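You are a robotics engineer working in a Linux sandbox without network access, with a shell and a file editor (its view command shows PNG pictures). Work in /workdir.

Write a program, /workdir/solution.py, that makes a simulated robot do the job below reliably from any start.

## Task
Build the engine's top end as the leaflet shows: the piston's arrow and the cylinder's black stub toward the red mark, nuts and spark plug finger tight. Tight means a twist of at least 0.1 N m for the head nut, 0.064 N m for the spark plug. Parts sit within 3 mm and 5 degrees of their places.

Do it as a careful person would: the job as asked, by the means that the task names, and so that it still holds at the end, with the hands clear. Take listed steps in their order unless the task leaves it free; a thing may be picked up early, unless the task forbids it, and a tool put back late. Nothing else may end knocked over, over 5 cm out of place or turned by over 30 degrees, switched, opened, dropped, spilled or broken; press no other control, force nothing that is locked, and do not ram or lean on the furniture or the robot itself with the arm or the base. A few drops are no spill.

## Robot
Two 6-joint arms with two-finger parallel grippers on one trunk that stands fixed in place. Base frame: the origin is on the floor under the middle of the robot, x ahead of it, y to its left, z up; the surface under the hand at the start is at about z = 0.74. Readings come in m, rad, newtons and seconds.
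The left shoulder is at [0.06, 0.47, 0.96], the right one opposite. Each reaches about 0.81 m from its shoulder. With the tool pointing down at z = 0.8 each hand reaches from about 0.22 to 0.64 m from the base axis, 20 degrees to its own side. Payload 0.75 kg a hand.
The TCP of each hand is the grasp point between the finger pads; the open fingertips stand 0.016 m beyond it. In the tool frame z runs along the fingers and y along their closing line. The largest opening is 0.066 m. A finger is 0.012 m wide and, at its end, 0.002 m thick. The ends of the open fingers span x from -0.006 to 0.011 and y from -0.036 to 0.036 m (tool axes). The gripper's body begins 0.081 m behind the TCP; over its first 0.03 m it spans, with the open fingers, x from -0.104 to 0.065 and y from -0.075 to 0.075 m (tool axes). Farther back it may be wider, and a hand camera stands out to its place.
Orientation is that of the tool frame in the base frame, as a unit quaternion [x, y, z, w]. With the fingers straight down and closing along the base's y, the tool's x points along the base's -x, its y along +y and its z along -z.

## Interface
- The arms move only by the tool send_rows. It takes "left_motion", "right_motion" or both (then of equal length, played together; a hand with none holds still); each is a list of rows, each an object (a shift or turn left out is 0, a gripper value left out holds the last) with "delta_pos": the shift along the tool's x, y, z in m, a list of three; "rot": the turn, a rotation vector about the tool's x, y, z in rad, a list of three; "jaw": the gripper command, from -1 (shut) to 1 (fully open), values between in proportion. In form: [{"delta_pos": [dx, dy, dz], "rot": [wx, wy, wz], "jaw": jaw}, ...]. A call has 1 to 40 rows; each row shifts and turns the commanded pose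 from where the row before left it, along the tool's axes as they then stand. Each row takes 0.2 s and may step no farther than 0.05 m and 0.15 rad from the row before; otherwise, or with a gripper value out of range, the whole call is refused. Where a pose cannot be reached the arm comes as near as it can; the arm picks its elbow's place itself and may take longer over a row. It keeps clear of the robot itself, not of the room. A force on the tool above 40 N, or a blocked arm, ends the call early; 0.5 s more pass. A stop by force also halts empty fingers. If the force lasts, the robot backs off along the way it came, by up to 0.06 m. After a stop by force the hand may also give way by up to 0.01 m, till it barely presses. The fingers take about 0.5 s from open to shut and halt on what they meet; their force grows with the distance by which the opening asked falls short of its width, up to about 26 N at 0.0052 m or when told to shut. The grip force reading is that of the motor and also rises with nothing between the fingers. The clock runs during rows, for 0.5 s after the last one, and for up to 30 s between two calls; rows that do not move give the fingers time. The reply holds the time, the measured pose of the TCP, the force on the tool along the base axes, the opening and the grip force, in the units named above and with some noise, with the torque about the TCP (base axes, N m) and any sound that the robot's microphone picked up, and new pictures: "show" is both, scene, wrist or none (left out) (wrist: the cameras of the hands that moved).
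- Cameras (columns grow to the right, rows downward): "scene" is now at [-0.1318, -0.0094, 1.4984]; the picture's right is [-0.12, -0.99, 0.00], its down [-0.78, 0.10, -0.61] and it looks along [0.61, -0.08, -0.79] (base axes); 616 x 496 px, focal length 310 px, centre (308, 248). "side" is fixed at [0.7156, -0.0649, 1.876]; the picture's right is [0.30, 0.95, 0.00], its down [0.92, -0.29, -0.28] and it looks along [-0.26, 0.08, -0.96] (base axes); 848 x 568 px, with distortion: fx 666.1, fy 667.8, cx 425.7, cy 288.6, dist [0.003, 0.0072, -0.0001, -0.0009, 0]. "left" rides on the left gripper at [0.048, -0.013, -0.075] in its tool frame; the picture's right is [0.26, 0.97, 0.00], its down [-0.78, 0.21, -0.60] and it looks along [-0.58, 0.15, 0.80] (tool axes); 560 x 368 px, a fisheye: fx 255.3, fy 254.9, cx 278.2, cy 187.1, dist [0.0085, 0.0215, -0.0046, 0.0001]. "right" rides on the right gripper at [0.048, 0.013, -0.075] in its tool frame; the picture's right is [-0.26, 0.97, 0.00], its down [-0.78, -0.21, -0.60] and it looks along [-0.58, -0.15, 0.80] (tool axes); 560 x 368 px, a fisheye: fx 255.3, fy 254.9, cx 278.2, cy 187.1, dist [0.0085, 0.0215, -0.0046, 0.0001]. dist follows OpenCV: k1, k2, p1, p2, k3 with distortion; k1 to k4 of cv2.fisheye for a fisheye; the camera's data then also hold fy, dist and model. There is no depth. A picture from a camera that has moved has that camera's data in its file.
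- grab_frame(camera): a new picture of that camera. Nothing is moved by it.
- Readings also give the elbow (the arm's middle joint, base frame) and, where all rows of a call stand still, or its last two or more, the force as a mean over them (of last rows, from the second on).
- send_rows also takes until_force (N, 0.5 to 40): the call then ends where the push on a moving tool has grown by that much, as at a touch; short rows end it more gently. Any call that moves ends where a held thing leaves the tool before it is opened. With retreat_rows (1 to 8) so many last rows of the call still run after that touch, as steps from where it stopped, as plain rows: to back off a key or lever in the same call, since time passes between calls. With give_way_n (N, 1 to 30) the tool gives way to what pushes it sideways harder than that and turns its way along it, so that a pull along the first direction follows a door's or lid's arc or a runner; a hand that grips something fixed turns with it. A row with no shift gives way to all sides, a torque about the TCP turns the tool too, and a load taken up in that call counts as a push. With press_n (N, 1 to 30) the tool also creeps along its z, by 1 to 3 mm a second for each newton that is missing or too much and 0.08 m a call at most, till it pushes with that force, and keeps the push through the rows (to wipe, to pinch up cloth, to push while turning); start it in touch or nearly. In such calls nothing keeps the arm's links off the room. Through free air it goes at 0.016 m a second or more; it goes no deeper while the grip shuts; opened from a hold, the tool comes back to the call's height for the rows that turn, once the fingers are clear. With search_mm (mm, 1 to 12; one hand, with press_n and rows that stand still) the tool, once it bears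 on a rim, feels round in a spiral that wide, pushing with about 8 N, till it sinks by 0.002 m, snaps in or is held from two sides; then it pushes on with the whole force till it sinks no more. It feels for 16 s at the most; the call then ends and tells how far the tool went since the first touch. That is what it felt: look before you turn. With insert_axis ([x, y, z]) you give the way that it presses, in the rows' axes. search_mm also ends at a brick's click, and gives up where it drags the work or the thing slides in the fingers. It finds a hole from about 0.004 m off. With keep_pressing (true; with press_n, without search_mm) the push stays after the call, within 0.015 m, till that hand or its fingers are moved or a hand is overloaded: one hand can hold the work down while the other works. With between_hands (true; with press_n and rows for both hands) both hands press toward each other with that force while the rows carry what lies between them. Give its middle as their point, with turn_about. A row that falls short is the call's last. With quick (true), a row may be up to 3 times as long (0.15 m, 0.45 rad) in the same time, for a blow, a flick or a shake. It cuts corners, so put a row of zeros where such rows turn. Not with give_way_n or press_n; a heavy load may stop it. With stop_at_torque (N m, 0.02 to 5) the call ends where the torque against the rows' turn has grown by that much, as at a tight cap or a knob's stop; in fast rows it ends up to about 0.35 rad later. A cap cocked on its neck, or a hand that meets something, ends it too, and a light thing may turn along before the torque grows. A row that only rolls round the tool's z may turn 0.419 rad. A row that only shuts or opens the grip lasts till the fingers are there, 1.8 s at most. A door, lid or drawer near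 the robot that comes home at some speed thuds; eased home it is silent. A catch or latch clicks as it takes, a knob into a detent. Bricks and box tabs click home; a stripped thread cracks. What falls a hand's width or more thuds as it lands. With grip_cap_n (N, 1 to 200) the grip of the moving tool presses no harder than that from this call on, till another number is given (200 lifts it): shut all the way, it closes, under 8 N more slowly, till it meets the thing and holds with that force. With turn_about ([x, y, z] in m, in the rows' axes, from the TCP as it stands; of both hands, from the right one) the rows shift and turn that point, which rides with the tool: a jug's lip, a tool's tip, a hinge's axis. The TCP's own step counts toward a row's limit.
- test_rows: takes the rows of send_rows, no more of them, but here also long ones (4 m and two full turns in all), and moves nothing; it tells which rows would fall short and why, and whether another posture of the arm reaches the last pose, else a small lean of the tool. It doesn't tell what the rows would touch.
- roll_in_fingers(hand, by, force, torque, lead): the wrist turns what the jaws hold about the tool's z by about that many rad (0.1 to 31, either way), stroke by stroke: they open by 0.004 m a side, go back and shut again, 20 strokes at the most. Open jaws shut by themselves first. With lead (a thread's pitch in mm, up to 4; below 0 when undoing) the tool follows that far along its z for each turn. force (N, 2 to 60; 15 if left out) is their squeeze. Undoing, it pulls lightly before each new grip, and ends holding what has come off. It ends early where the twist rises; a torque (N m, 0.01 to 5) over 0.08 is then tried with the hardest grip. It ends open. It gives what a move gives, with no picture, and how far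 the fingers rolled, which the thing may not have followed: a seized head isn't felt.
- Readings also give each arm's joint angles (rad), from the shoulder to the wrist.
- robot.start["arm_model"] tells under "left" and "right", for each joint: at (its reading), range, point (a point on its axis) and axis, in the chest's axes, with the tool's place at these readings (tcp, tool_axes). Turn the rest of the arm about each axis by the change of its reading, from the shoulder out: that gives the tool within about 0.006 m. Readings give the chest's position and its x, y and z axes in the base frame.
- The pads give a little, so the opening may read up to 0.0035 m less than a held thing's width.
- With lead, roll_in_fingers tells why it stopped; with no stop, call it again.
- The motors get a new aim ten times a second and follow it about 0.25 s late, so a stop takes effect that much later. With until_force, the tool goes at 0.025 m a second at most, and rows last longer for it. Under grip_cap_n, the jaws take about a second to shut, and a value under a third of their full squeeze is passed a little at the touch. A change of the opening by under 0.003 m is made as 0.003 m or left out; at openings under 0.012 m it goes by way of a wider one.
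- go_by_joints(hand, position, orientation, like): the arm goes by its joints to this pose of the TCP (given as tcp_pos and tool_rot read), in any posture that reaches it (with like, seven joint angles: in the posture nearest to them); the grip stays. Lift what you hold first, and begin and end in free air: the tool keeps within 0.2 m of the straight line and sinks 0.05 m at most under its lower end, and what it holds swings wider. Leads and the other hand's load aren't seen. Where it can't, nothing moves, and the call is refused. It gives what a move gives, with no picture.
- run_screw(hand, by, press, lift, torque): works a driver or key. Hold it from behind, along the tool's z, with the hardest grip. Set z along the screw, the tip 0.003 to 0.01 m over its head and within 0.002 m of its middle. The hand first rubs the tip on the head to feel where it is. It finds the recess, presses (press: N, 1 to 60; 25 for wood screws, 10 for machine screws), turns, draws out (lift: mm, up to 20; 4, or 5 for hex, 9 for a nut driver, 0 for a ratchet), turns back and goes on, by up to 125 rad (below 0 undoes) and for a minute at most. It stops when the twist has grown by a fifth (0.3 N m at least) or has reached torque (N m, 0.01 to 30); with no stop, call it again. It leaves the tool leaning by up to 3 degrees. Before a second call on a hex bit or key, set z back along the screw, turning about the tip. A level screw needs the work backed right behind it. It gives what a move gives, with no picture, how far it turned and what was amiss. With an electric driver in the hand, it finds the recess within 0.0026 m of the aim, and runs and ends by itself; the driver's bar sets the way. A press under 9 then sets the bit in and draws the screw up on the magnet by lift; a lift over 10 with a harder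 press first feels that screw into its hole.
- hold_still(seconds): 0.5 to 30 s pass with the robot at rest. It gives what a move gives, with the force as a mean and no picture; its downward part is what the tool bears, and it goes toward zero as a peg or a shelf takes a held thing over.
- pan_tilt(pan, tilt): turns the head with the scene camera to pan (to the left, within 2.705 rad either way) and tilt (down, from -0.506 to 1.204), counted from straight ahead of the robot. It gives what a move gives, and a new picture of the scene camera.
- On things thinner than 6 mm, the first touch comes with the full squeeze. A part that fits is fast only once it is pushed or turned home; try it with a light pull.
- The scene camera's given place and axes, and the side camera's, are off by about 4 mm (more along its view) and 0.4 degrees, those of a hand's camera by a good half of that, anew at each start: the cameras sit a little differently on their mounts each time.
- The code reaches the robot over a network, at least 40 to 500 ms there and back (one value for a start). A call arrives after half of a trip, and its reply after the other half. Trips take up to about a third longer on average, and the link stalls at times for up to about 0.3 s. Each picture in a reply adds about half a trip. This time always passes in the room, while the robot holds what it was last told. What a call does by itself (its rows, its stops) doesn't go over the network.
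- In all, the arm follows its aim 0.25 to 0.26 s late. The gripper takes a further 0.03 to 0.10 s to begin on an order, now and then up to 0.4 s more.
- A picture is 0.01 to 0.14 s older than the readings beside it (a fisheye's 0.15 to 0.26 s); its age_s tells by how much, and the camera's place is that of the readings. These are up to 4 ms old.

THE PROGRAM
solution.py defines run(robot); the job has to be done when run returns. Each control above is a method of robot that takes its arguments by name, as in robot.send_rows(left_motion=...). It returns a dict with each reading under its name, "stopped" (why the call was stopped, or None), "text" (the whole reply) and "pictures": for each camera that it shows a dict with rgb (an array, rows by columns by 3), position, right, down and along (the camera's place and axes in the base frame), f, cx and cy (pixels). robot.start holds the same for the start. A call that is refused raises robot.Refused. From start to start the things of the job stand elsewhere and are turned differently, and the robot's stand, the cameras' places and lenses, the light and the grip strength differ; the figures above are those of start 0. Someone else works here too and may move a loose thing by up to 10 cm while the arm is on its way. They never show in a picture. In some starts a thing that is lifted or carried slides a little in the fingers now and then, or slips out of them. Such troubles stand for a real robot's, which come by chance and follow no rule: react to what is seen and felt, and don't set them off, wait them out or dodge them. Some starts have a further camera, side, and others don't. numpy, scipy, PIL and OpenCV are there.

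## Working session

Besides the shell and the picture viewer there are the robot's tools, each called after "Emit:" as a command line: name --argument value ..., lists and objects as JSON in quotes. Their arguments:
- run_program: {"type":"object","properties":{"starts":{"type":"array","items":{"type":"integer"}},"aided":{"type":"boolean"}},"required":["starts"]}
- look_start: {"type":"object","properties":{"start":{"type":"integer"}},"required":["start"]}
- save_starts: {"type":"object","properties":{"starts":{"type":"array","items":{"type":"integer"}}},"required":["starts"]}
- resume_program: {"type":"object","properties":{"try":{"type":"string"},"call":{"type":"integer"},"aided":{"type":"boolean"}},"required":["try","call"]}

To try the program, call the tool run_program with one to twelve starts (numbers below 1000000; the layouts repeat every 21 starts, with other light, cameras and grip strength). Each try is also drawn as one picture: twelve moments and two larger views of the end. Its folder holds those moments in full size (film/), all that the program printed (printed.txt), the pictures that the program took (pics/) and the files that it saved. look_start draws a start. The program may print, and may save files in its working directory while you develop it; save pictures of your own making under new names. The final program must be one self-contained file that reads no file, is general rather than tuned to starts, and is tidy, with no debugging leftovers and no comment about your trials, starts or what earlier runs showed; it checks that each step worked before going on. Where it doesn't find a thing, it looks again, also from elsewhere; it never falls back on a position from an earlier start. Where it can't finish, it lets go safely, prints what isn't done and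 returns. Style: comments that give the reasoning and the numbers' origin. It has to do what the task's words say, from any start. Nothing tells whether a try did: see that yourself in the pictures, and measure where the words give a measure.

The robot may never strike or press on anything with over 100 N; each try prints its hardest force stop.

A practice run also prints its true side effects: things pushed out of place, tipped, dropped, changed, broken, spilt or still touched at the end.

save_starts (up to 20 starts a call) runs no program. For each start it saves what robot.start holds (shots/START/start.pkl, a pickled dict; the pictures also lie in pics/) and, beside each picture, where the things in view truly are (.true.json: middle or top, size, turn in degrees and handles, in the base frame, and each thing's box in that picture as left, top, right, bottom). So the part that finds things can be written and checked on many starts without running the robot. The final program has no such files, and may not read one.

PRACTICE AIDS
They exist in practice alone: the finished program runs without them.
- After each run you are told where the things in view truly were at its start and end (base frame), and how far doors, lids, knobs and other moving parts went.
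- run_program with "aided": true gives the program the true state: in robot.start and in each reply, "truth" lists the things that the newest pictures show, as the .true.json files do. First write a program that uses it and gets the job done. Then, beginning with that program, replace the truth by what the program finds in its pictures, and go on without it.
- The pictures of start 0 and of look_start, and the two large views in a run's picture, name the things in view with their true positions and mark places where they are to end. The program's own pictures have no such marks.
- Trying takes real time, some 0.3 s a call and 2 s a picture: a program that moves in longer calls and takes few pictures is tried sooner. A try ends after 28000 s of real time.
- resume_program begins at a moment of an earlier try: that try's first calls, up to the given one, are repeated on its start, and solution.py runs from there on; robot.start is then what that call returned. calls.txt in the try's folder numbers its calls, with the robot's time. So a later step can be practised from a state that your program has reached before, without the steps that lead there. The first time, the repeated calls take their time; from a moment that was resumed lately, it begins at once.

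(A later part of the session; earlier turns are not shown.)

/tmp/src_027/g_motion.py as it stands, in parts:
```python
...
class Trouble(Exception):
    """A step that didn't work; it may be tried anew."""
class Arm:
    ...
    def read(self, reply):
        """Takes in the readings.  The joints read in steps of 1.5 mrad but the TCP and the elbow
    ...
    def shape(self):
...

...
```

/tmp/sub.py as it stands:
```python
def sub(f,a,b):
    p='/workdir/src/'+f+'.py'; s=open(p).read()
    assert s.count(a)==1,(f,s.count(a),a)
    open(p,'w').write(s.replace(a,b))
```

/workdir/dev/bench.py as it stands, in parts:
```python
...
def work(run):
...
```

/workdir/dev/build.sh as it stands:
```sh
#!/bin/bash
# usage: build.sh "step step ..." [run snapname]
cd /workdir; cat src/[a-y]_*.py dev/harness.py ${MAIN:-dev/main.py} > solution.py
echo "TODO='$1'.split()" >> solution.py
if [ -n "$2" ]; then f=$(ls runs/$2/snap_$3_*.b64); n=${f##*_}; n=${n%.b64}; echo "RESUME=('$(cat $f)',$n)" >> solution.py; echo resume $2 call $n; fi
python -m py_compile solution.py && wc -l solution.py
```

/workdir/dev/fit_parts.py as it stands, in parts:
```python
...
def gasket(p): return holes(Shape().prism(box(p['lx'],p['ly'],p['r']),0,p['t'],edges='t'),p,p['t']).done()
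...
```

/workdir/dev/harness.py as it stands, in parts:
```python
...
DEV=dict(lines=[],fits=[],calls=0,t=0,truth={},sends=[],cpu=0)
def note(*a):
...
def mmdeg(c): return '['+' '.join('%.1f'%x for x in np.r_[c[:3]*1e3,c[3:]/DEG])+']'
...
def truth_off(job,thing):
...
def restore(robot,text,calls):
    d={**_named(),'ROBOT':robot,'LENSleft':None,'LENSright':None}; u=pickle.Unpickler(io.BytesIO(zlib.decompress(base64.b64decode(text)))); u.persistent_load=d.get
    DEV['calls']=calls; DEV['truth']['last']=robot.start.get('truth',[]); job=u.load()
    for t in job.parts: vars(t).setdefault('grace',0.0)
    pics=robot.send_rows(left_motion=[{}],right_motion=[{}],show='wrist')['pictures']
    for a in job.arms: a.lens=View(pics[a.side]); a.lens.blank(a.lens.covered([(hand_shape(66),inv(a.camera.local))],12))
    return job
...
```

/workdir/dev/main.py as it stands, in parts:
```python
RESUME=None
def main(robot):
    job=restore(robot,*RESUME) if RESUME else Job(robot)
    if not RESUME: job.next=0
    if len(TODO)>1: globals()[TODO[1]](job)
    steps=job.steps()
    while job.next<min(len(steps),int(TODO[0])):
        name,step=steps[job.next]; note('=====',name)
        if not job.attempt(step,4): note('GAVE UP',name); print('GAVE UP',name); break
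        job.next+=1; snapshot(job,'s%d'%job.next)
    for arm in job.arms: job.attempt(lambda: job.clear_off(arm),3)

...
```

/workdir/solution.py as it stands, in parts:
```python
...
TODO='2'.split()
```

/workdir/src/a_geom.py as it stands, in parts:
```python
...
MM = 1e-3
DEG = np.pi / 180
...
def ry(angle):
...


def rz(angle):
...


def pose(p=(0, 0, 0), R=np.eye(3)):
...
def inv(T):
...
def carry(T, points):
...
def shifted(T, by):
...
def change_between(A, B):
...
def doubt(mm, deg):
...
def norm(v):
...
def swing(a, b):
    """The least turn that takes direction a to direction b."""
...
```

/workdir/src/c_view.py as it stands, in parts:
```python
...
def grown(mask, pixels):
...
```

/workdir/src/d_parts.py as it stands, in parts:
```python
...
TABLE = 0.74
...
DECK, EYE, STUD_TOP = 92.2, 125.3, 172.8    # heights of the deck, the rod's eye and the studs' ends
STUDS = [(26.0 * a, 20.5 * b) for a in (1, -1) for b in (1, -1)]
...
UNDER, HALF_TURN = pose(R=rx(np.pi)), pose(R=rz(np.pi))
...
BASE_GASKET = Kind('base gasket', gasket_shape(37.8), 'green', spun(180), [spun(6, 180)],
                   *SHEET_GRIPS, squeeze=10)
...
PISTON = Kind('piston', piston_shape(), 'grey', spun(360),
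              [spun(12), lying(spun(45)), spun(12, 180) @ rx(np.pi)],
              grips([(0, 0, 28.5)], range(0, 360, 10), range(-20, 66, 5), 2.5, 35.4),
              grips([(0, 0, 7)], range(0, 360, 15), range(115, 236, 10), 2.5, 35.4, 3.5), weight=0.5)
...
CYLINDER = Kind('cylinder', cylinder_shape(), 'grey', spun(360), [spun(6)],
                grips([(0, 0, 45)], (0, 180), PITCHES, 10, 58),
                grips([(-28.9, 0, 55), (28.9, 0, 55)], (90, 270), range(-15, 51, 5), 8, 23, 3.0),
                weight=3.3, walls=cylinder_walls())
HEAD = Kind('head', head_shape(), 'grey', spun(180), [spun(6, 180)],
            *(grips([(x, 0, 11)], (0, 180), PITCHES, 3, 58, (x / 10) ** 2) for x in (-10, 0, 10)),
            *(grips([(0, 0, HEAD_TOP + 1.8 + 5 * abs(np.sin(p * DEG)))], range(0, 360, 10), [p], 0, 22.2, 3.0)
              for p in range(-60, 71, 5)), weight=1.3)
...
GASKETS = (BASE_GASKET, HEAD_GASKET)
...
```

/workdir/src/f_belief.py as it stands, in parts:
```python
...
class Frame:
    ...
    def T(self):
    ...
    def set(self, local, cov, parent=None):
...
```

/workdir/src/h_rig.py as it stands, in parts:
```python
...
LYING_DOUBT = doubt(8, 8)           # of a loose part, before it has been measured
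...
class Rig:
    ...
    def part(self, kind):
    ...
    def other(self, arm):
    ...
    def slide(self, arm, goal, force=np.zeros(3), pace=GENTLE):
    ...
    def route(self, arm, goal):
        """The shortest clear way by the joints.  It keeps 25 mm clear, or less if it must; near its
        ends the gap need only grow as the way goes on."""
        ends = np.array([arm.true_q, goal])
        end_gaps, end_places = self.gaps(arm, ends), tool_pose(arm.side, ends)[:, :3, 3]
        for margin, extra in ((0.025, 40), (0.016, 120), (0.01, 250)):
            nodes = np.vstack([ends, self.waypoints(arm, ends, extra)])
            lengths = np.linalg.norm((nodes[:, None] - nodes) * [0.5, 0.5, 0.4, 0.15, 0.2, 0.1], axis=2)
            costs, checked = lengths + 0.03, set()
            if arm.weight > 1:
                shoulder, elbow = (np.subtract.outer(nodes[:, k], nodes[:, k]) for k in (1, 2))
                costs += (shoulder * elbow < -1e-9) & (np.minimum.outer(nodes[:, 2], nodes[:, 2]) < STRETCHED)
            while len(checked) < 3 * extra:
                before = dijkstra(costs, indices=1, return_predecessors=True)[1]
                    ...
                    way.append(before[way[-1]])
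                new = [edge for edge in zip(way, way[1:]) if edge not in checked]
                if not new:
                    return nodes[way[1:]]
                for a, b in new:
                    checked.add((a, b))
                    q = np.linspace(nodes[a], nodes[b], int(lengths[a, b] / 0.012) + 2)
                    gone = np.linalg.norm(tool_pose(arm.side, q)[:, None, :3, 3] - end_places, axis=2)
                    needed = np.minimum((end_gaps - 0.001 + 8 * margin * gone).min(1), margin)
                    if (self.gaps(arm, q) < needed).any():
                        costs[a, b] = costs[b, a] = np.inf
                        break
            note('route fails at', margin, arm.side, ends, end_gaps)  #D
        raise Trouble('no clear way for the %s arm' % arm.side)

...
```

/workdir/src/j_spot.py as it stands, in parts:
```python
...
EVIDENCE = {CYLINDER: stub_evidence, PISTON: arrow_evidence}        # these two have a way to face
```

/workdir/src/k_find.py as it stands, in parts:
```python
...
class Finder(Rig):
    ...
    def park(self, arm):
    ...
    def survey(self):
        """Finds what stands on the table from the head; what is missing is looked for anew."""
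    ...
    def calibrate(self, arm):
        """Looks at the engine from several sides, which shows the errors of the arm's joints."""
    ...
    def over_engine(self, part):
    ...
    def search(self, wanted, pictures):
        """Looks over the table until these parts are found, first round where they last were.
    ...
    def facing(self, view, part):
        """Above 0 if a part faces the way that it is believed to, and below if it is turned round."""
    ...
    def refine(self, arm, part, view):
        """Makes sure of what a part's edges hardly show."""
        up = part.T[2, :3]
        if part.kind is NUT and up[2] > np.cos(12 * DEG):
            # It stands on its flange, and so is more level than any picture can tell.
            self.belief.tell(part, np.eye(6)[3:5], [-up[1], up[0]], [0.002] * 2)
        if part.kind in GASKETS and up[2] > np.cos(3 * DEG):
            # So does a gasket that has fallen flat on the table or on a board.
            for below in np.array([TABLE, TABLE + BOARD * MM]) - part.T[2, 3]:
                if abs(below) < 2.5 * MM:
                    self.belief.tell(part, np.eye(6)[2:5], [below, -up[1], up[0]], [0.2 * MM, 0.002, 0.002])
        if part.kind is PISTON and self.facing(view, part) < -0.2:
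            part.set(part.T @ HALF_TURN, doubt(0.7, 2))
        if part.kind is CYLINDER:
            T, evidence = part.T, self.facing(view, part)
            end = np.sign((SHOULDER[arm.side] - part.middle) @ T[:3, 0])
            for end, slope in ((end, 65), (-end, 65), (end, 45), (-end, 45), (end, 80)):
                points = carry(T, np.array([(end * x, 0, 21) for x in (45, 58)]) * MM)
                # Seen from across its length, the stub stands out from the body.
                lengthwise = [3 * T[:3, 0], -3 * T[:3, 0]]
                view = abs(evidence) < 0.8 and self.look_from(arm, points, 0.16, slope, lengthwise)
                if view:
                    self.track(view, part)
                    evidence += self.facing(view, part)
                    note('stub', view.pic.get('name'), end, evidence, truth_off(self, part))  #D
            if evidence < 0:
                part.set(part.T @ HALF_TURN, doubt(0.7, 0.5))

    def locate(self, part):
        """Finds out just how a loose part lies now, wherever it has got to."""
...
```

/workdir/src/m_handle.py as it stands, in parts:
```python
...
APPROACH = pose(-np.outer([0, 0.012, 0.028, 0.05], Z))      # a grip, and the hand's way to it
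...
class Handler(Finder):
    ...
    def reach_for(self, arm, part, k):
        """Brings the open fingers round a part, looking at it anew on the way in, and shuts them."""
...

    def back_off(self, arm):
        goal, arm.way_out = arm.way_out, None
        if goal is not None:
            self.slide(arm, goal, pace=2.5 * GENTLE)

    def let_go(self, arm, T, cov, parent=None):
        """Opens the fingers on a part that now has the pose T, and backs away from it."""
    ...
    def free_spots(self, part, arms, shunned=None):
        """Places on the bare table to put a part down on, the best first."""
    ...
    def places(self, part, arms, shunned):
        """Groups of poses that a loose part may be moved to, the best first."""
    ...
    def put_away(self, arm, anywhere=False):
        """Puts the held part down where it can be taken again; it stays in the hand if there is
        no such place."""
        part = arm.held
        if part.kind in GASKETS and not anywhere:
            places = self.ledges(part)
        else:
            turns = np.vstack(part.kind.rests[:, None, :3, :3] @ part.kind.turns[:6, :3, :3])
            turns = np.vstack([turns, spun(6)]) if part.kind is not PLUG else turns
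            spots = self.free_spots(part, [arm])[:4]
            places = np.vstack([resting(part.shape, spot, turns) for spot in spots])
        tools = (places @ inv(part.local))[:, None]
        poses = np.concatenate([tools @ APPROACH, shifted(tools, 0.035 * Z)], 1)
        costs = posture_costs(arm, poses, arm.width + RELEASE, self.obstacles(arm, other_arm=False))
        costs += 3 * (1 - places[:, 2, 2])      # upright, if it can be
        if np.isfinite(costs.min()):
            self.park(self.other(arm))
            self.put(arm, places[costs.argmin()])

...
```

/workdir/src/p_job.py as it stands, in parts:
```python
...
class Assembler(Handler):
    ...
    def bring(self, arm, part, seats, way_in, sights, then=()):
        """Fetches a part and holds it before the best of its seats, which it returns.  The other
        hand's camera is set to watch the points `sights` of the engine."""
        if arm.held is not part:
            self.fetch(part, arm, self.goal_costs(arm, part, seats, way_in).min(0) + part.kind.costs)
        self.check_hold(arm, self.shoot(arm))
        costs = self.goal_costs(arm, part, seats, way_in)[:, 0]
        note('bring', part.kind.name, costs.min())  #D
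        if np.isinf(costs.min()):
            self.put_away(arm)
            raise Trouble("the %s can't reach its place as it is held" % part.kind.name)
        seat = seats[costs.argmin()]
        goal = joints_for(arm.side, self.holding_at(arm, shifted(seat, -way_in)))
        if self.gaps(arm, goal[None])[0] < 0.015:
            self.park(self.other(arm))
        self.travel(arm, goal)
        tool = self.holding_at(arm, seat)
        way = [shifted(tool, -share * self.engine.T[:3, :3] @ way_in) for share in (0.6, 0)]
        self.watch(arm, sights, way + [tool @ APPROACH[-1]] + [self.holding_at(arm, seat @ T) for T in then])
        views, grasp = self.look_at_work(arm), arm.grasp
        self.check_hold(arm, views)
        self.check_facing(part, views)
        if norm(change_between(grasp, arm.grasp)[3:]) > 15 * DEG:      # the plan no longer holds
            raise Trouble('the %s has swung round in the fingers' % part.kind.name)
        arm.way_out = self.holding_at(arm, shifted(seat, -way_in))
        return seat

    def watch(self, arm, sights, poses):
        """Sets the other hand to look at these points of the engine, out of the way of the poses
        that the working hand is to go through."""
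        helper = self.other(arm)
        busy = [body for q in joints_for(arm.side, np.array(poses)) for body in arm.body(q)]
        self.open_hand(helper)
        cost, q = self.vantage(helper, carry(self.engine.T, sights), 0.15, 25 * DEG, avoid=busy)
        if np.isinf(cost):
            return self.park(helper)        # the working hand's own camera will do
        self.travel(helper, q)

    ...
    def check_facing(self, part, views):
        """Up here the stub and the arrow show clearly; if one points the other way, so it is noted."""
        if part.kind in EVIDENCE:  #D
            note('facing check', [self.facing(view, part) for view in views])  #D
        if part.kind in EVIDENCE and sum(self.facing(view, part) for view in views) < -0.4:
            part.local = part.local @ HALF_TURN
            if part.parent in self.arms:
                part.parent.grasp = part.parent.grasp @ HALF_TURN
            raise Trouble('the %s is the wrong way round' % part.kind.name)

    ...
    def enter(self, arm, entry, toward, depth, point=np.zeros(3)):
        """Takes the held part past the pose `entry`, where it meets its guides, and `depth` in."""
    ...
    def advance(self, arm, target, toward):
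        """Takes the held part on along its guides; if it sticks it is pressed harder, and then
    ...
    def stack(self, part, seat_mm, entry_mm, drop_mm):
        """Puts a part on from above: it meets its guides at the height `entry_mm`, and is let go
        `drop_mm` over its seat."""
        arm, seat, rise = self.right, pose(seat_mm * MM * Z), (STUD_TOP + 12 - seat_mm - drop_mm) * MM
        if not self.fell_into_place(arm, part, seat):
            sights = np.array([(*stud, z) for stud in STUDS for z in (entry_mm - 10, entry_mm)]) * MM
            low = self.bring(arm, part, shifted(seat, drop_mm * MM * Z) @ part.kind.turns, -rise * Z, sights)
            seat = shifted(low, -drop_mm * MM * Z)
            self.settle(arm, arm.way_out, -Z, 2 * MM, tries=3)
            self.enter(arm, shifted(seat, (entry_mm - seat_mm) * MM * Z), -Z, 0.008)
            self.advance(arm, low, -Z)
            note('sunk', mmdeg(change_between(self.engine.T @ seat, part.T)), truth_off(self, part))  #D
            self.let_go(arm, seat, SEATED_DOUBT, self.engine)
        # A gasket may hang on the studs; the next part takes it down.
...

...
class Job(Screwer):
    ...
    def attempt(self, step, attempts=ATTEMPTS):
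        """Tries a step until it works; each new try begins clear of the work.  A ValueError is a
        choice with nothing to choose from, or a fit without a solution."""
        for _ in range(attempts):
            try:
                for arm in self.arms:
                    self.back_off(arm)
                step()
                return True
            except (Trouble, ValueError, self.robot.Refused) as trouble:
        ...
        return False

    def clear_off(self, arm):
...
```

View /tmp/m1.png

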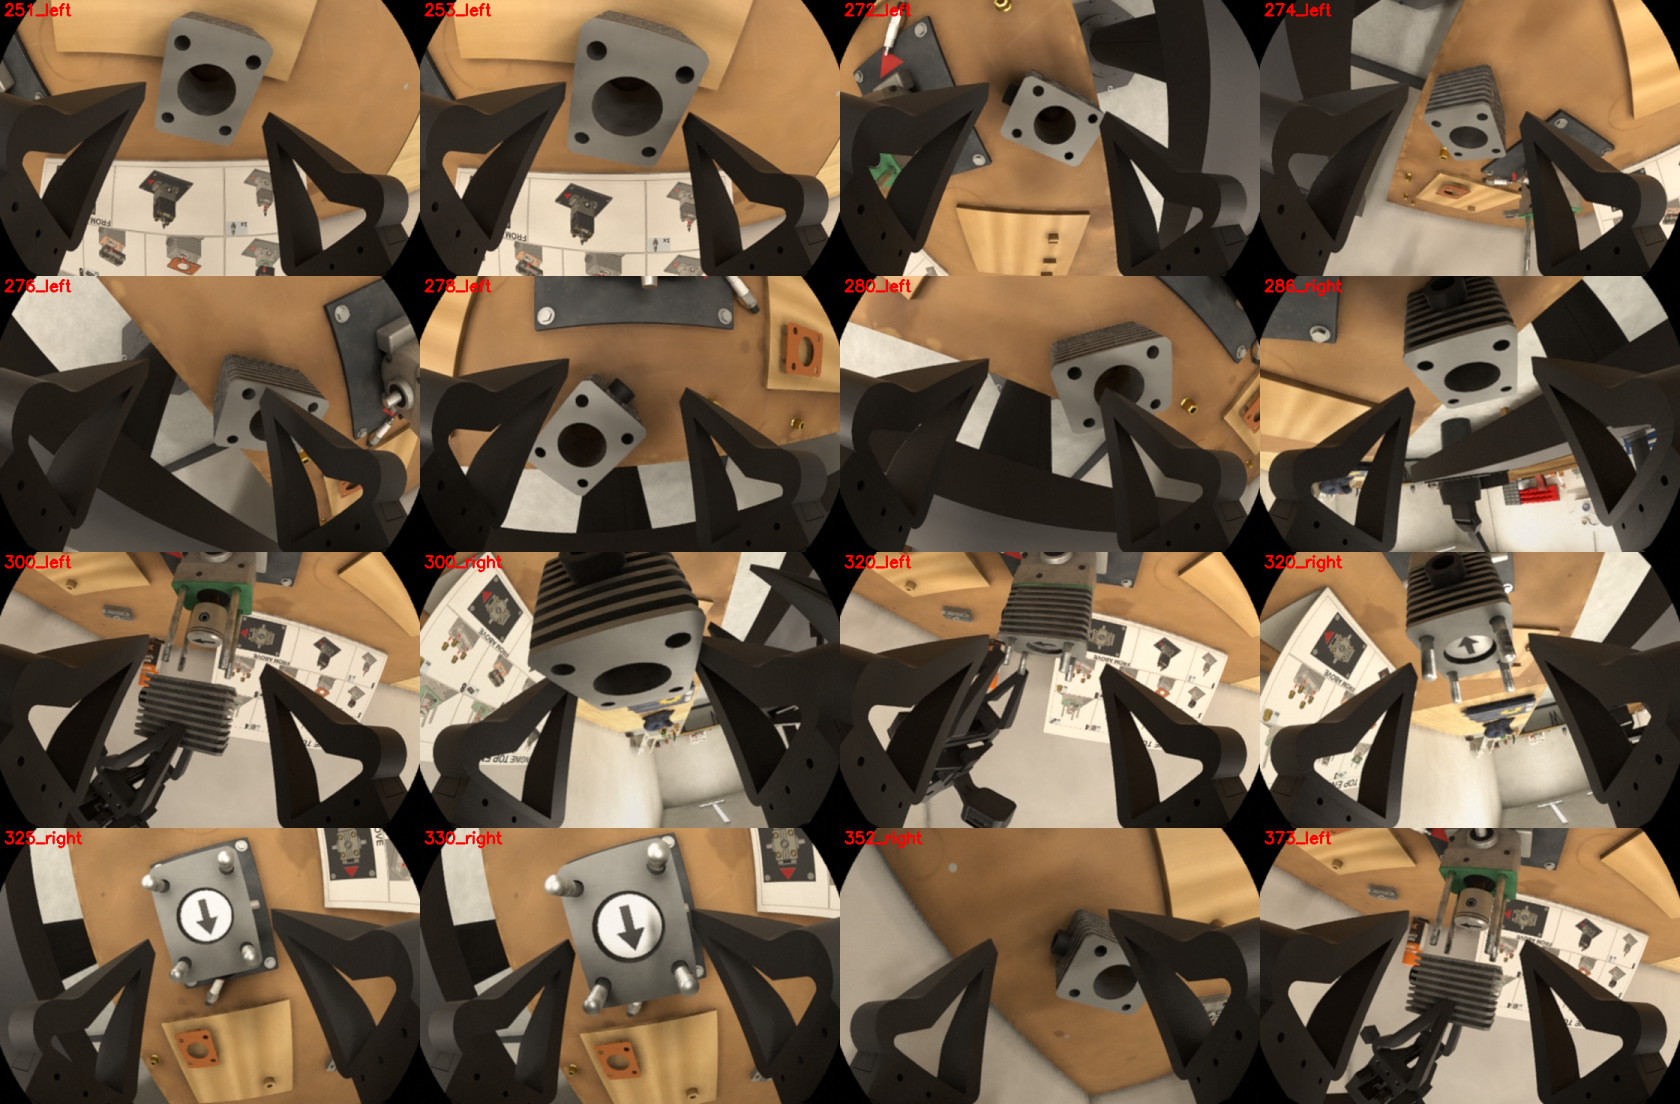

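View /tmp/m.png

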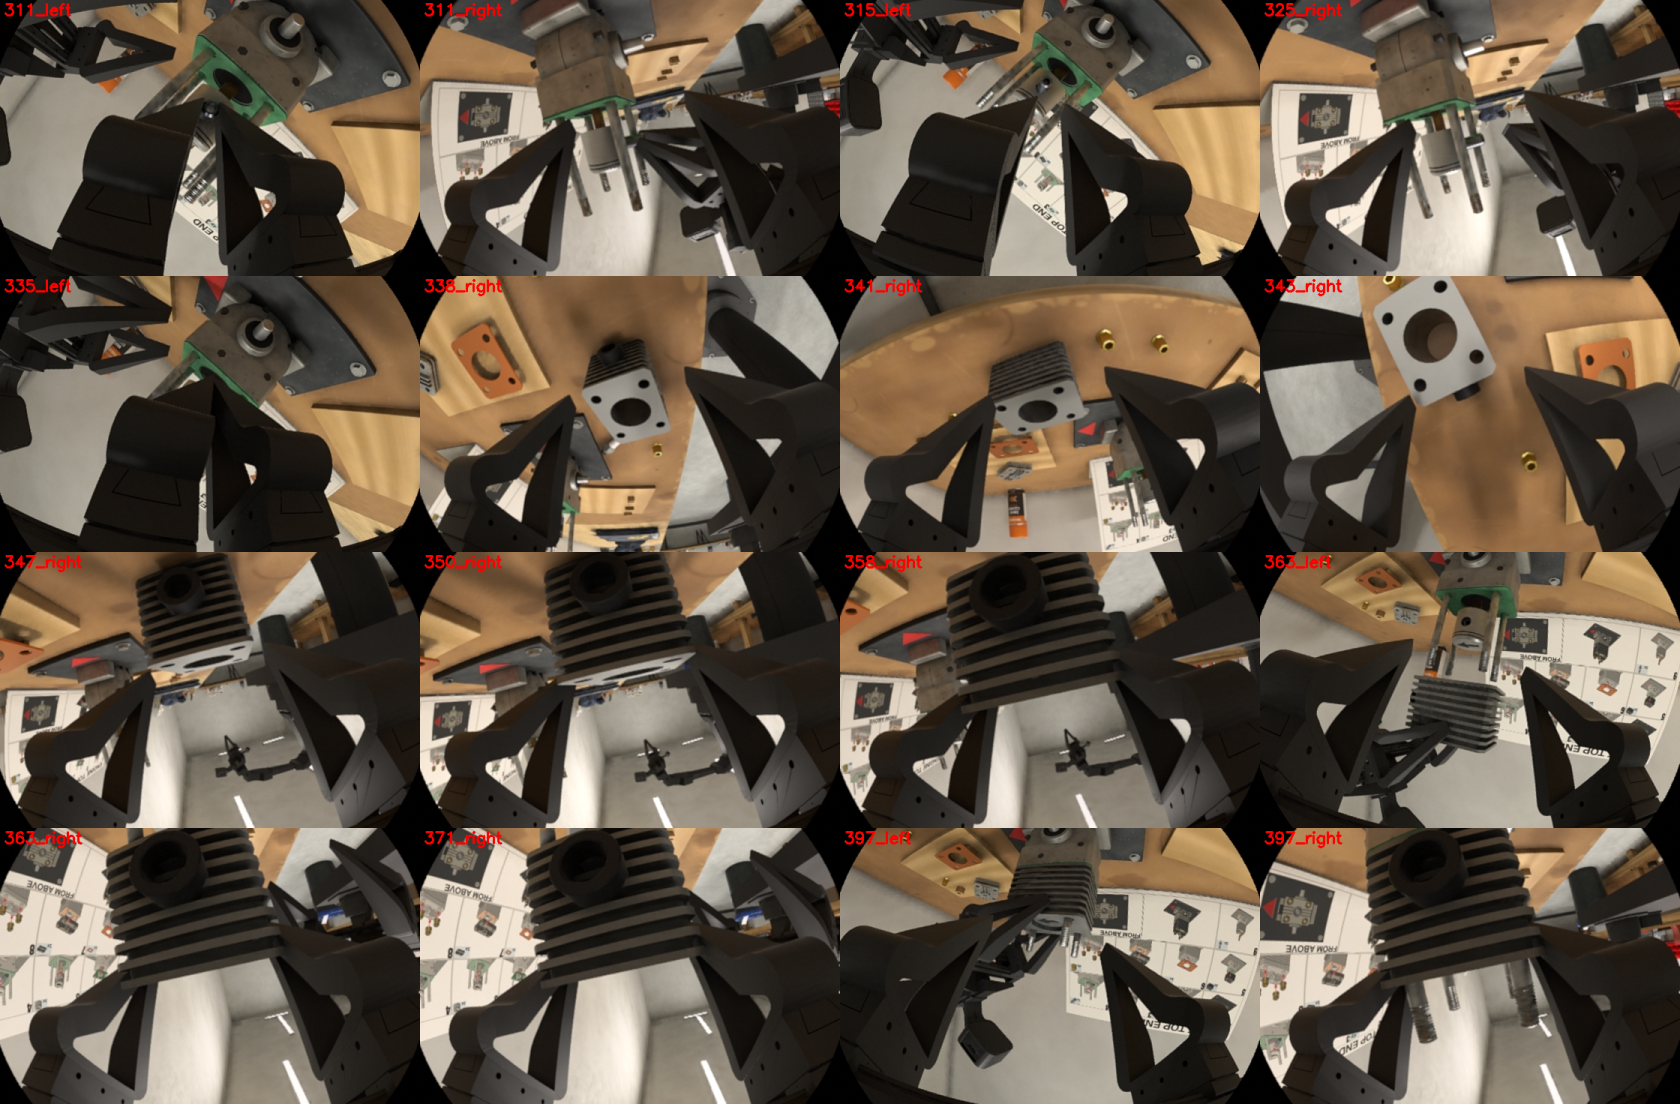

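```bash
cd /workdir; for d in runs/02[678]_*; do echo -n "${d#runs/} "; awk '/===== the cylinder/{f=1} /===== the head gasket/{f=0} f&&/ stub /{printf "%s ", $6} f&&/facing check/{s=$0; sub(/.*facing check/,"",s); gsub(/np.float64|[()]/,"",s); printf "| %s ", s}' $d/notes.txt | sed -E 's/([0-9]\.[0-9][0-9])[0-9]+/\1/g'; echo -n "   PISTON "; awk '/===== the piston/{f=1} /===== the wrist/{f=0} f&&/facing check/{s=$0; sub(/.*facing check/,"",s); gsub(/np.float64|[()]/,"",s); printf "| %s ", s}' $d/notes.txt | sed -E 's/([0-9]\.[0-9][0-9])[0-9]+/\1/g'; echo; done
```

```text
026_start83    PISTON 
027_start75    PISTON 
028_start101 0.5 0.98 -0.74 -0.98 -0.77 -1.08 |  [0.0, 0.0] |  [0.0, 0.0]    PISTON |  [1.0, 0.0] |  [1.0, 0.0] 
028_start103 0.83 -0.59 -1.00 |  [0.0, np.float320.34] |  [0.0, np.float320.17]    PISTON |  [0.0, 0.0] |  [0.0, 0.0] 
028_start104 -0.5 -0.72 -1.22 -0.86 |  [0.0, np.float320.42] |  [0.0, np.float320.5]    PISTON |  [0.0, 0.0] |  [0.0, 0.0] 
028_start85 1.0 0.93 |  [0.0, 0.0] |  [np.float320.5, 0.0]    PISTON |  [1.0, 0.0] |  [1.0, 0.0] 
028_start86 0.48 0.98 |  [0.0, 0.0] |  [0.0, 0.0]    PISTON |  [1.0, 0.0] |  [1.0, 0.0] 
028_start88 0.31 0.75 1.25 0.56 1.06 |  [0.0, 0.0] |  [0.0, 0.0]    PISTON |  [1.0, 0.0] |  [1.0, 0.0] 
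028_start89 0.09 0.59 1.06 -0.8 |  [0.0, np.float320.5] |  [0.0, np.float320.09]    PISTON |  [0.0, 0.0] |  [0.0, 0.0] 
028_start90 -1.0 -0.65 -1.04 |  [np.float320.06, np.float320.5] |  [0.0, np.float320.5]    PISTON |  [0.0, 0.0] |  [0.0, 0.0] 
028_start93 0.18 0.51 0.66 1.00 0.75 1.15 |  [0.0, np.float320.5] |  [0.0, np.float320.10]    PISTON |  [1.0, 0.0] |  [1.0, 0.0] 
028_start95 0.32 0.79 1.29 -0.71 -1.21 |  [0.0, np.float320.32] |  [0.0, np.float320.32]    PISTON |  [1.0, 0.0] |  [1.0, 0.0] 
028_start98 -0.38 -0.84 |  [0.0, np.float320.29] |  [np.float320.5, np.float320.32]    PISTON |  [1.0, 0.0] |  [1.0, 0.0] 
028_start99    PISTON 
```

```bash
cd /workdir; grep -n "grace" src/f_belief.py -B8 -A3; cat > /tmp/e1.py <<'E'
exec(open('/tmp/sub.py').read())
# routing
sub('h_rig','''        ends the gap need only grow as the way goes on."""''','''        ends the gap need only grow as the way goes on, and at last only after the studs' length."""''')
sub('h_rig','''        for margin, extra in ((0.025, 40), (0.016, 120), (0.01, 250)):''','''        for margin, along, extra in ((0.025, 0, 40), (0.016, 0, 120), (0.01, 0, 250), (0.01, 0.08, 250)):''')
sub('h_rig','''                    needed = np.minimum((end_gaps - 0.001 + 8 * margin * gone).min(1), margin)
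''','''                    grown = end_gaps - 0.001 + 8 * margin * np.maximum(gone - along, 0)
                    needed = np.minimum(grown.min(1), margin)
''')
# levelling
sub('m_handle','''        self.park(self.other(arm))
        over_studs = TABLE + (STUD_TOP + 8) * MM - carry(part.T, part.shape.corners)[:, 2].min()
        rise = max(0.02, over_studs * self.over_engine(part))
        self.reach_for(arm, part, k)
''','''        self.park(self.other(arm))
        self.reach_for(arm, part, k)
        if part.kind in GASKETS and self.over_engine(part):
            self.level(arm, part)
        over_studs = TABLE + (STUD_TOP + 8) * MM - carry(part.T, part.shape.corners)[:, 2].min()
        rise = max(0.02, over_studs * self.over_engine(part))
''')
sub('m_handle','''    def back_off(self, arm):''','''    def level(self, arm, gasket):
        """A gasket that is cocked on the studs locks when it is pulled.  So it is turned level first,
        about the hole that sits best on its stud, while that hole rises as high as the others."""
        holes, studs = (carry(T, np.insert(STUDS, 2, 0, axis=1) * MM) for T in (gasket.T, self.engine.T))
        pivot = holes[np.linalg.norm((holes[:, None] - studs)[..., :2], axis=2).min(1).argmin()]
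        turned = pose((*pivot[:2], holes[:, 2].max()), swing(gasket.T[:3, 2], Z)) @ pose(-pivot)
        note('level', mmdeg(change_between(gasket.T, turned @ gasket.T)), truth_off(self, gasket))  #D
        self.slide(arm, turned @ arm.T)

    def back_off(self, arm):''')
sub('m_handle','''            spots = self.free_spots(part, [arm])[:4]
''','''            if anywhere:
                # Where the hand would meet the table first, the part is set down on an edge.
                R = part.local[:3, :3]
                turns = np.vstack(turns[:, None] @ R.T @ ry(np.arange(-30, 31, 15) * DEG) @ R)
            spots = self.free_spots(part, [arm])[:4]
''')
sub('m_handle','''        costs += 3 * (1 - places[:, 2, 2])      # upright, if it can be
''','''        costs += 3 * np.sqrt(np.abs(1 - places[:, 2, 2]))      # upright, if it can be
''')
# facing
sub('k_find','''                part.set(part.T @ HALF_TURN, doubt(0.7, 0.5))
''','''                part.set(part.T @ HALF_TURN, doubt(0.7, 0.5))
            part.evidence = abs(evidence)
''')
sub('p_job','''        """Up here the stub and the arrow show clearly; if one points the other way, so it is noted."""
''','''        """Notes it if the stub or the arrow points the other way.  Dark fingers behind the stub may
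        mislead, so these pictures have to outweigh what was seen on the table."""
''')
sub('p_job','''        if part.kind in EVIDENCE and sum(self.facing(view, part) for view in views) < -0.4:
            part.local = part.local @ HALF_TURN
''','''        if part.kind in EVIDENCE and part.evidence + sum(self.facing(view, part) for view in views) < -0.4:
            part.local, part.evidence = part.local @ HALF_TURN, 0.0
''')
# swing, sticking
sub('p_job','''        if norm(change_between(grasp, arm.grasp)[3:]) > 15 * DEG:      # the plan no longer holds
            raise Trouble('the %s has swung round in the fingers' % part.kind.name)
''','''        self.check_swing(arm, grasp)
''')
sub('p_job','''    def watch(self, arm, sights, poses):''','''    def check_swing(self, arm, grasp):
        """The way to the seat was planned for this grasp, and is no longer clear for a very different one."""
        if norm(change_between(grasp, arm.grasp)[3:]) > 12 * DEG:
            raise Trouble('the %s has swung round in the fingers' % arm.held.kind.name)

    def watch(self, arm, sights, poses):''')
sub('p_job','''            self.enter(arm, shifted(seat, (entry_mm - seat_mm) * MM * Z), -Z, 0.008)
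            self.advance(arm, low, -Z)
''','''            grasp = arm.grasp
            self.enter(arm, shifted(seat, (entry_mm - seat_mm) * MM * Z), -Z, 0.008)
            try:
                self.check_swing(arm, grasp)
                self.advance(arm, low, -Z)
            except Trouble:
                if part.kind in GASKETS and arm.held is part:
                    # It is on the studs and may well drop home; if not, it gets a better grip.
                    self.let_go(arm, part.T, LYING_DOUBT)
                    part.trust = 0
                raise
''')
sub('p_job','''        """Tries a step until it works; each new try begins clear of the work.  A ValueError is a
        choice with nothing to choose from, or a fit without a solution."""
        for _ in range(attempts):
            try:
                for arm in self.arms:
                    self.back_off(arm)
''','''        """Tries a step until it works; each new try begins clear of the work, and the fourth with
        empty hands.  A ValueError is a choice with nothing to choose from, or a fit without a solution."""
        for tried in range(attempts):
            try:
                for arm in self.arms:
                    self.back_off(arm)
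                    if tried == 3 and arm.held is not None:
                        self.clear_off(arm)
''')
E
python /tmp/e1.py
```

```text
75-        self.belief.forget(self, cov)
76-
77-    def loosen(self, cov):
78-        self.belief.P[self.slot, self.slot] += cov
79-
80-
81-class Thing(Frame):
82-    """`trust` rises with each sighting and falls with each miss; at 0 its place isn't known.  The
83:    longer it is looked for in vain, the more `grace` a sighting of it gets."""
84-
85-    def __init__(self, belief, shape, kind=None):
86-        super().__init__(belief, np.eye(4), doubt(1, 1))
87:        self.shape, self.kind, self.trust, self.grace = shape, kind, 0, 0.0
88-
89-    @property
90-    def middle(self):
```

```bash
cd /workdir; cat > /tmp/e2.py <<'E'
exec(open('/tmp/sub.py').read())
sub('f_belief','''    longer it is looked for in vain, the more `grace` a sighting of it gets."""''','''    longer it is looked for in vain, the more `grace` a sighting of it gets.  `evidence` tells how
    much spoke for the way that it faces."""''')
sub('f_belief','''        self.shape, self.kind, self.trust, self.grace = shape, kind, 0, 0.0''','''        self.shape, self.kind, self.trust, self.grace, self.evidence = shape, kind, 0, 0.0, 0.0''')
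sub('p_job','''                    self.back_off(arm)
                    if tried == 3 and arm.held is not None:
''','''                    self.back_off(arm)
                for arm in self.arms:
                    if tried == 3 and arm.held is not None:
''')
E
python /tmp/e2.py; sed -i "s/vars(t).setdefault('grace',0.0)/vars(t).setdefault('grace',0.0); vars(t).setdefault('evidence',0.0)/" dev/harness.py
cat >> dev/main.py <<'E'

def cocked(job):
    # resumed with the gasket cocked on the studs: find the fixtures, then go on with the gasket lost over the engine
    for a in job.arms:
        a.way_out=shifted(a.T,0.03*Z)@APPROACH[-1] if a is job.right else None
        job.back_off(a)
    job.survey()
    for arm in job.arms: job.calibrate(arm)
    p=job.part(BASE_GASKET); p.set(job.engine.T@pose((0,0,0.165)),LYING_DOUBT); p.trust=0
    job.search([job.part(k) for k in (CYLINDER,PISTON,HEAD)],8)
    job.next=1
E
dev/build.sh "2 cocked"; sed -n 120,126p runs/029_start1002/calls.txt
```

```text
2928 solution.py
120 316.8 s send_rows
121 320.4 s send_rows
122 324.1 s send_rows
123 325.7 s send_rows
124 326.7 s send_rows
125 330.1 s send_rows
126 332.5 s send_rows
```

Emit:
resume_program --try "029_start1002" --call 112 --aided true

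```text
start 1002: the program ran to its end; ended at 294 s after 0 calls; force stops 2, the hardest at 40 N; side effects: none; picture: runs/031_start1002/film.png
truly, at the start (base frame, m): piston middle [0.398, -0.124, 0.765], turned -2.0 degrees; wrist pin middle [0.487, 0.119, 0.766], turned -93.0 degrees; green base gasket middle [0.491, 0.239, 0.763], turned -93.0 degrees; finned cylinder middle [0.323, 0.124, 0.767], turned 128.0 degrees; copper head gasket middle [0.386, -0.26, 0.763], turned -94.0 degrees; cylinder head middle [0.396, -0.356, 0.761], turned -90.0 degrees; head nut middle [0.464, -0.423, 0.758], turned 176.0 degrees; head nut middle [0.598, -0.351, 0.748], turned 22.0 degrees; head nut middle [0.456, -0.476, 0.748], turned -75.0 degrees; head nut middle [0.6, -0.244, 0.748], turned -148.0 degrees; spark plug middle [0.342, -0.519, 0.748], turned 135.0 degrees; head parts board middle [0.437, -0.324, 0.753], turned -94.0 degrees; folded blue t-shirt middle [0.48, 0.754, 0.769], turned -89.0 degrees; folded blue t-shirt middle [0.488, 0.745, 0.749], turned -91.0 degrees; piston parts board middle [0.542, 0.175, 0.752], turned -93.0 degrees
truly, at the end (base frame, m): piston middle [0.398, -0.124, 0.765], turned -2.0 degrees; wrist pin middle [0.487, 0.119, 0.766], turned -93.0 degrees; green base gasket middle [0.463, -0.092, 0.9], turned -90.0 degrees; finned cylinder middle [0.323, 0.124, 0.767], turned 128.0 degrees; copper head gasket middle [0.386, -0.26, 0.763], turned -94.0 degrees; cylinder head middle [0.396, -0.356, 0.761], turned -90.0 degrees; head nut middle [0.464, -0.423, 0.758], turned 176.0 degrees; head nut middle [0.598, -0.351, 0.748], turned 22.0 degrees; head nut middle [0.456, -0.476, 0.748], turned -75.0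 degrees; head nut middle [0.6, -0.244, 0.748], turned -148.0 degrees; spark plug middle [0.342, -0.519, 0.748], turned 135.0 degrees; head parts board middle [0.437, -0.324, 0.753], turned -94.0 degrees; piston parts board middle [0.542, 0.175, 0.752], turned -93.0 degrees; top end leaflet middle [0.799, 0.085, 0.873], turned -95.0 degrees; folded blue t-shirt middle [0.48, 0.754, 0.769], turned -89.0 degrees; folded blue t-shirt middle [0.488, 0.745, 0.749], turned -91.0 degrees
EXC KeyError('left') at __init__:941 < __init__:1110 < __init__:1544 < main:2872 < run:2864
   0    0 END cpu 0.004095
```

```bash
cd /workdir; sed -n '/^class Arm/,/def read/p' src/g_motion.py; grep -n "start\[" src/*.py; python - <<'E'
s=open('/workdir/dev/main.py').read()
s=s.replace("""def main(robot):
""","""def main(robot):
    if not RESUME and len(TODO)>1: robot.start=robot.send_rows(left_motion=[{}],right_motion=[{}],show='wrist')
""")
open('/workdir/dev/main.py','w').write(s)
E
dev/build.sh "2 cocked"
```

```text
class Arm:
    def __init__(self, belief, side, start):
        self.belief, self.side = belief, side
        self.error = np.r_[np.zeros(6), SAG * 0.7, np.zeros(6)]
        belief.enrol(self, np.diag(np.r_[OFFSET, SAG + 1e-6, SLOP] ** 2))
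        self.held, self.grasp, self.width = None, None, 0.0     # a part, its pose in the tool's frame
        self.q, self.way_out = None, None       # way_out: a pose to back off to, among guides
        self.read(start)
        self.halt()
        self.lens = View(start['pictures'][side])
        mount = inv(tool_pose(side, self.q)) @ self.lens.told
        self.camera = Frame(belief, mount, doubt(2.5, 0.3), self)
        self.lens.blank(self.lens.covered([(hand_shape(66), inv(mount))], 12))

    def read(self, reply):
src/e_arm.py:3:# The arms' geometry, from robot.start["arm_model"].  Joints: waist, shoulder, elbow, forearm roll,
src/g_motion.py:37:        self.lens = View(start['pictures'][side])
2929 solution.py
```

Emit:
resume_program --try "029_start1002" --call 112 --aided true

```text
start 1002: the program ran to its end; ended at 498 s after 77 calls; force stops 0; side effects: none; picture: runs/032_start1002/film.png
truly, at the start (base frame, m): piston middle [0.398, -0.124, 0.765], turned -2.0 degrees; wrist pin middle [0.487, 0.119, 0.766], turned -93.0 degrees; green base gasket middle [0.491, 0.239, 0.763], turned -93.0 degrees; finned cylinder middle [0.323, 0.124, 0.767], turned 128.0 degrees; copper head gasket middle [0.386, -0.26, 0.763], turned -94.0 degrees; cylinder head middle [0.396, -0.356, 0.761], turned -90.0 degrees; head nut middle [0.464, -0.423, 0.758], turned 176.0 degrees; head nut middle [0.598, -0.351, 0.748], turned 22.0 degrees; head nut middle [0.456, -0.476, 0.748], turned -75.0 degrees; head nut middle [0.6, -0.244, 0.748], turned -148.0 degrees; spark plug middle [0.342, -0.519, 0.748], turned 135.0 degrees; head parts board middle [0.437, -0.324, 0.753], turned -94.0 degrees; folded blue t-shirt middle [0.48,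 0.754, 0.769], turned -89.0 degrees; folded blue t-shirt middle [0.488, 0.745, 0.749], turned -91.0 degrees; piston parts board middle [0.542, 0.175, 0.752], turned -93.0 degrees
truly, at the end (base frame, m): piston middle [0.398, -0.124, 0.765], turned -2.0 degrees; wrist pin middle [0.487, 0.119, 0.766], turned -93.0 degrees; green base gasket middle [0.463, -0.096, 0.833], turned -90.0 degrees; finned cylinder middle [0.323, 0.124, 0.767], turned 128.0 degrees; copper head gasket middle [0.386, -0.26, 0.763], turned -94.0 degrees; cylinder head middle [0.396, -0.356, 0.761], turned -90.0 degrees; head nut middle [0.464, -0.423, 0.758], turned 176.0 degrees; head nut middle [0.598, -0.351, 0.748], turned 22.0 degrees; head nut middle [0.456, -0.476, 0.748], turned -75.0 degrees; head nut middle [0.6, -0.244, 0.748], turned -148.0 degrees; spark plug middle [0.342, -0.519, 0.748], turned 135.0 degrees; head parts board middle [0.437, -0.324, 0.753], turned -94.0 degrees; piston parts board middle [0.542, 0.175, 0.752], turned -93.0 degrees; folded blue t-shirt middle [0.48, 0.754, 0.769], turned -89.0 degrees; folded blue t-shirt middle [0.488, 0.745, 0.749], turned -91.0 degrees
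  77  498 END cpu 31.52
```

```bash
cd /workdir; sed -n '/===== the base/,$p' runs/032_start1002/notes.txt | grep -v "fit .* \(engine\|board\|hand\)" | cut -c1-200
```

```text
  30  373 ===== the base gasket
  32  377   on engine 032_right base gasket [-0.367  0.105 -1.    -0.626 -0.553] [ -2.205  -0.313 160.473]
  34  382   fit 034_right head 0.62 n157 s1.0  [0.1 -0.6 -0.1 -0.1 -0.2 0.1]
  34  382   fit 034_right head gasket 0.73 n132 s0.6  [0.0 -0.2 -0.0 -0.1 0.0 -0.1]
  34  382   fit 034_right piston 0.66 n105 s2.1  [-2.3 2.1 3.4 -0.2 -1.0 -0.7]
  34  382   inspect 034_right base gasket 0.62 +0.08 [0.188 0.444]
  36  388   fit 036_right piston 0.58 n111 s0.7  [-0.2 0.3 0.1 0.3 0.1 0.1]
  36  388   inspect 036_right base gasket 0.31 -0.42 [20.042 33.084]
  38  397   fit 038_right cylinder 0.81 n104 s2.9  [-0.8 -0.2 -2.3 -0.0 -0.1 0.0]
  38  397   fit 038_right head gasket 0.62 n103 s0.6  [0.1 0.3 0.1 -0.0 0.0 -0.0]
  38  397   fit 038_right piston 0.82 n32 s0.2  [0.0 0.0 -0.0 -0.0 -0.0 -0.1]
  38  397   inspect 038_right base gasket 0.66 +0.15 [0.535 0.623]
  38  397   fit 038_right base gasket 0.68 n231 s1.4  [-0.0 -0.5 -0.1 -0.0 -0.0 -0.3]
  38  397 plan base gasket direct 1.357 0.5073 [1.0, 0.5] -> 1.357 right False TRUE [ -6.  -3. 160.] yaw -90.0/90 tilt 26/26 est-true [ 2.8 -3.3  0.8]
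  42  409   fit 042_right base gasket 0.71 n215 s1.6  [0.0 0.0 -0.2 -0.2 0.5 0.0]
  45  419   settle right 3 calls True [0.8 -0.3 -0.0 0.1 0.2 0.2]
  46  420   fit 046_right base gasket 0.69 n241 s0.8  [0.1 -0.0 0.1 -0.0 0.1 0.0]
  47  423   settle right 1 calls True [0.1 0.8 -0.0 -0.1 0.2 -0.0]
  49  426 grip base gasket right at[ 3.  0. -2.] az0 p45 width 0.0573 off [-0.8 -0.1 0.3 -0.2 0.1 0.1] [-0.3 0.3 2.4 -0.3 0.2 0.2] TRUE [ -6.  -3. 160.] yaw -90.0/90 tilt 27/26 est-true [ 2.8 -3.2  0.
  49  426 level [-7.5 0.1 9.3 -0.5 -26.1 0.0] TRUE [ -6.  -3. 160.] yaw -90.0/90 tilt 27/26 est-true [ 2.5 -3.2  0.8]
  54  441   fit 054_right base gasket 0.72 n288 s0.5  [0.2 -0.0 -0.0 -0.7 4.1 -0.1]
  54  441   hold [0.581 0.721] SLID [0.2 -0.0 -0.0 -0.7 4.1 -0.1]
  54  441 bring base gasket 1.561
  57  449   fit 057_right base gasket 0.59 n288 s0.3  [0.0 -0.1 -0.0 -0.0 0.0 -0.2]
  57  449   fit 057_left base gasket 0.55 n134 s3.3  [0.2 -0.2 -0.7 -0.1 0.6 -0.1]
  57  449   hold [0.572 0.57  0.569]  [0.1 -0.1 -0.2 -0.1 0.3 -0.3]
  62  467   settle right 4 calls True [-0.3 0.1 -0.3 0.1 -0.0 0.1]
  63  468   fit 063_right base gasket 0.65 n288 s0.2  [-0.1 -0.0 -0.0 0.0 0.1 -0.1]
  63  468   fit 063_left base gasket 0.52 n135 s1.7  [-0.0 0.0 -0.1 0.0 -0.4 0.1]
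  63  468   hold [0.584 0.585 0.522]  [-0.0 -0.0 -0.1 0.0 -0.1 -0.0]
  63  468 align [-0.3 0.4 -0.4 0.3 -0.5 0.3] TRUE [ -2.  -3. 177.] yaw -90.0/91 tilt 1/1 est-true [ 2.5 -2.6  0.1]
  65  472   fit 065_right base gasket 0.58 n243 s0.6  [-0.2 -0.1 -0.0 -0.1 0.4 -0.3]
  65  472   fit 065_left base gasket 0.59 n111 s1.8  [-0.1 0.2 -0.0 0.0 -0.4 0.1]
  65  472   hold [0.584 0.583 0.582]  [-0.2 -0.0 -0.0 -0.1 0.2 -0.2]
  65  472 enter base gasket (0, 0) short 0.4207 [0.1 -0.3 -7.6 -0.1 -0.0 -0.3] TRUE [ -3.  -2. 165.] yaw -90.0/90 tilt 0/0 est-true [ 2.4 -3.1  0.9]
  66  476 advance F 0 0 0 [0.8 -0.3 44.9 -0.0 -0.1 0.2]
  67  478 advance F 0 0 0 [1.1 -0.1 25.3 0.1 -0.1 0.3]
  68  480 advance F 0 0 0 [0.7 -0.4 6.7 0.2 0.1 0.0]
  69  481 advance F 0 0 0 [0.8 -0.3 1.3 0.1 0.0 0.1]
  70  482 advance F 0 0 0 [0.7 -0.2 0.9 0.2 0.0 0.0]
  71  483   fit 071_right base gasket 0.49 n222 s0.6  [-0.3 0.0 0.1 -0.0 0.4 -0.4]
  71  483   fit 071_left base gasket 0.63 n101 s0.6  [0.1 0.0 -0.0 0.0 0.1 0.0]
  71  483   hold [0.557 0.562 0.556]  [-0.2 0.0 0.1 -0.0 0.4 -0.4]
  71  483 sunk [-0.0 -0.4 8.2 0.1 0.3 -0.2] TRUE [ -3.  -3. 101.] yaw -90.0/90 tilt 0/0 est-true [ 3.7 -3.   0.1]
  75  490   fit 075_right base gasket 0.76 n161 s0.5  [-0.0 -0.4 0.4 -0.3 0.0 -0.2]
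  75  490   fit 075_left base gasket 0.56 n111 s1.9  [-0.0 0.5 0.1 0.0 -0.1 0.2]
  75  490 placed [-0.1 -0.1 0.5 -0.2 -0.1 -0.0] TRUE [-2. -3. 93.] yaw -90.0/90 tilt 0/0 est-true [ 3.5 -2.1  0.4]
  75  490 SNAP s2
  77  498 END cpu 31.52
```

```bash
cd /workdir; cat >> dev/main.py <<'E'

def provoke(job):
    mode=int(abs(job.right.q[0])*1e4)%3; DEV['mode']=mode; note('MODE',mode); print('mode',mode)
    enter,advance=Assembler.enter,Assembler.advance; state=dict(n=0,m=0)
    def e(s,arm,entry,toward,depth,point=np.zeros(3)):
        state['n']+=1
        if state['n']==1:
            side=np.sign(carry(inv(s.engine.T@entry),arm.T[:3,3]-0.05*arm.T[:3,2])[0])
            p=np.array([-side*0.026,0,0]); entry=entry@pose(p,rz(3.0*DEG))@pose(-p)
        return enter(s,arm,entry,toward,depth,point)
    def a(s,arm,target,toward):
        state['m']+=1
        if state['m']<=2:
            advance(s,arm,shifted(target,(0.045,0.012)[state['m']-1]*Z),toward); raise Trouble('provoked stick')
        return advance(s,arm,target,toward)
    Assembler.enter,Assembler.advance=e,a
E
sed -i "s/if not RESUME and len(TODO)>1:/if not RESUME and TODO[1:]==['cocked']:/; s/job.attempt(step,4)/job.attempt(step,6)/" dev/main.py; dev/build.sh "2 provoke"
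```

```text
2945 solution.py
```

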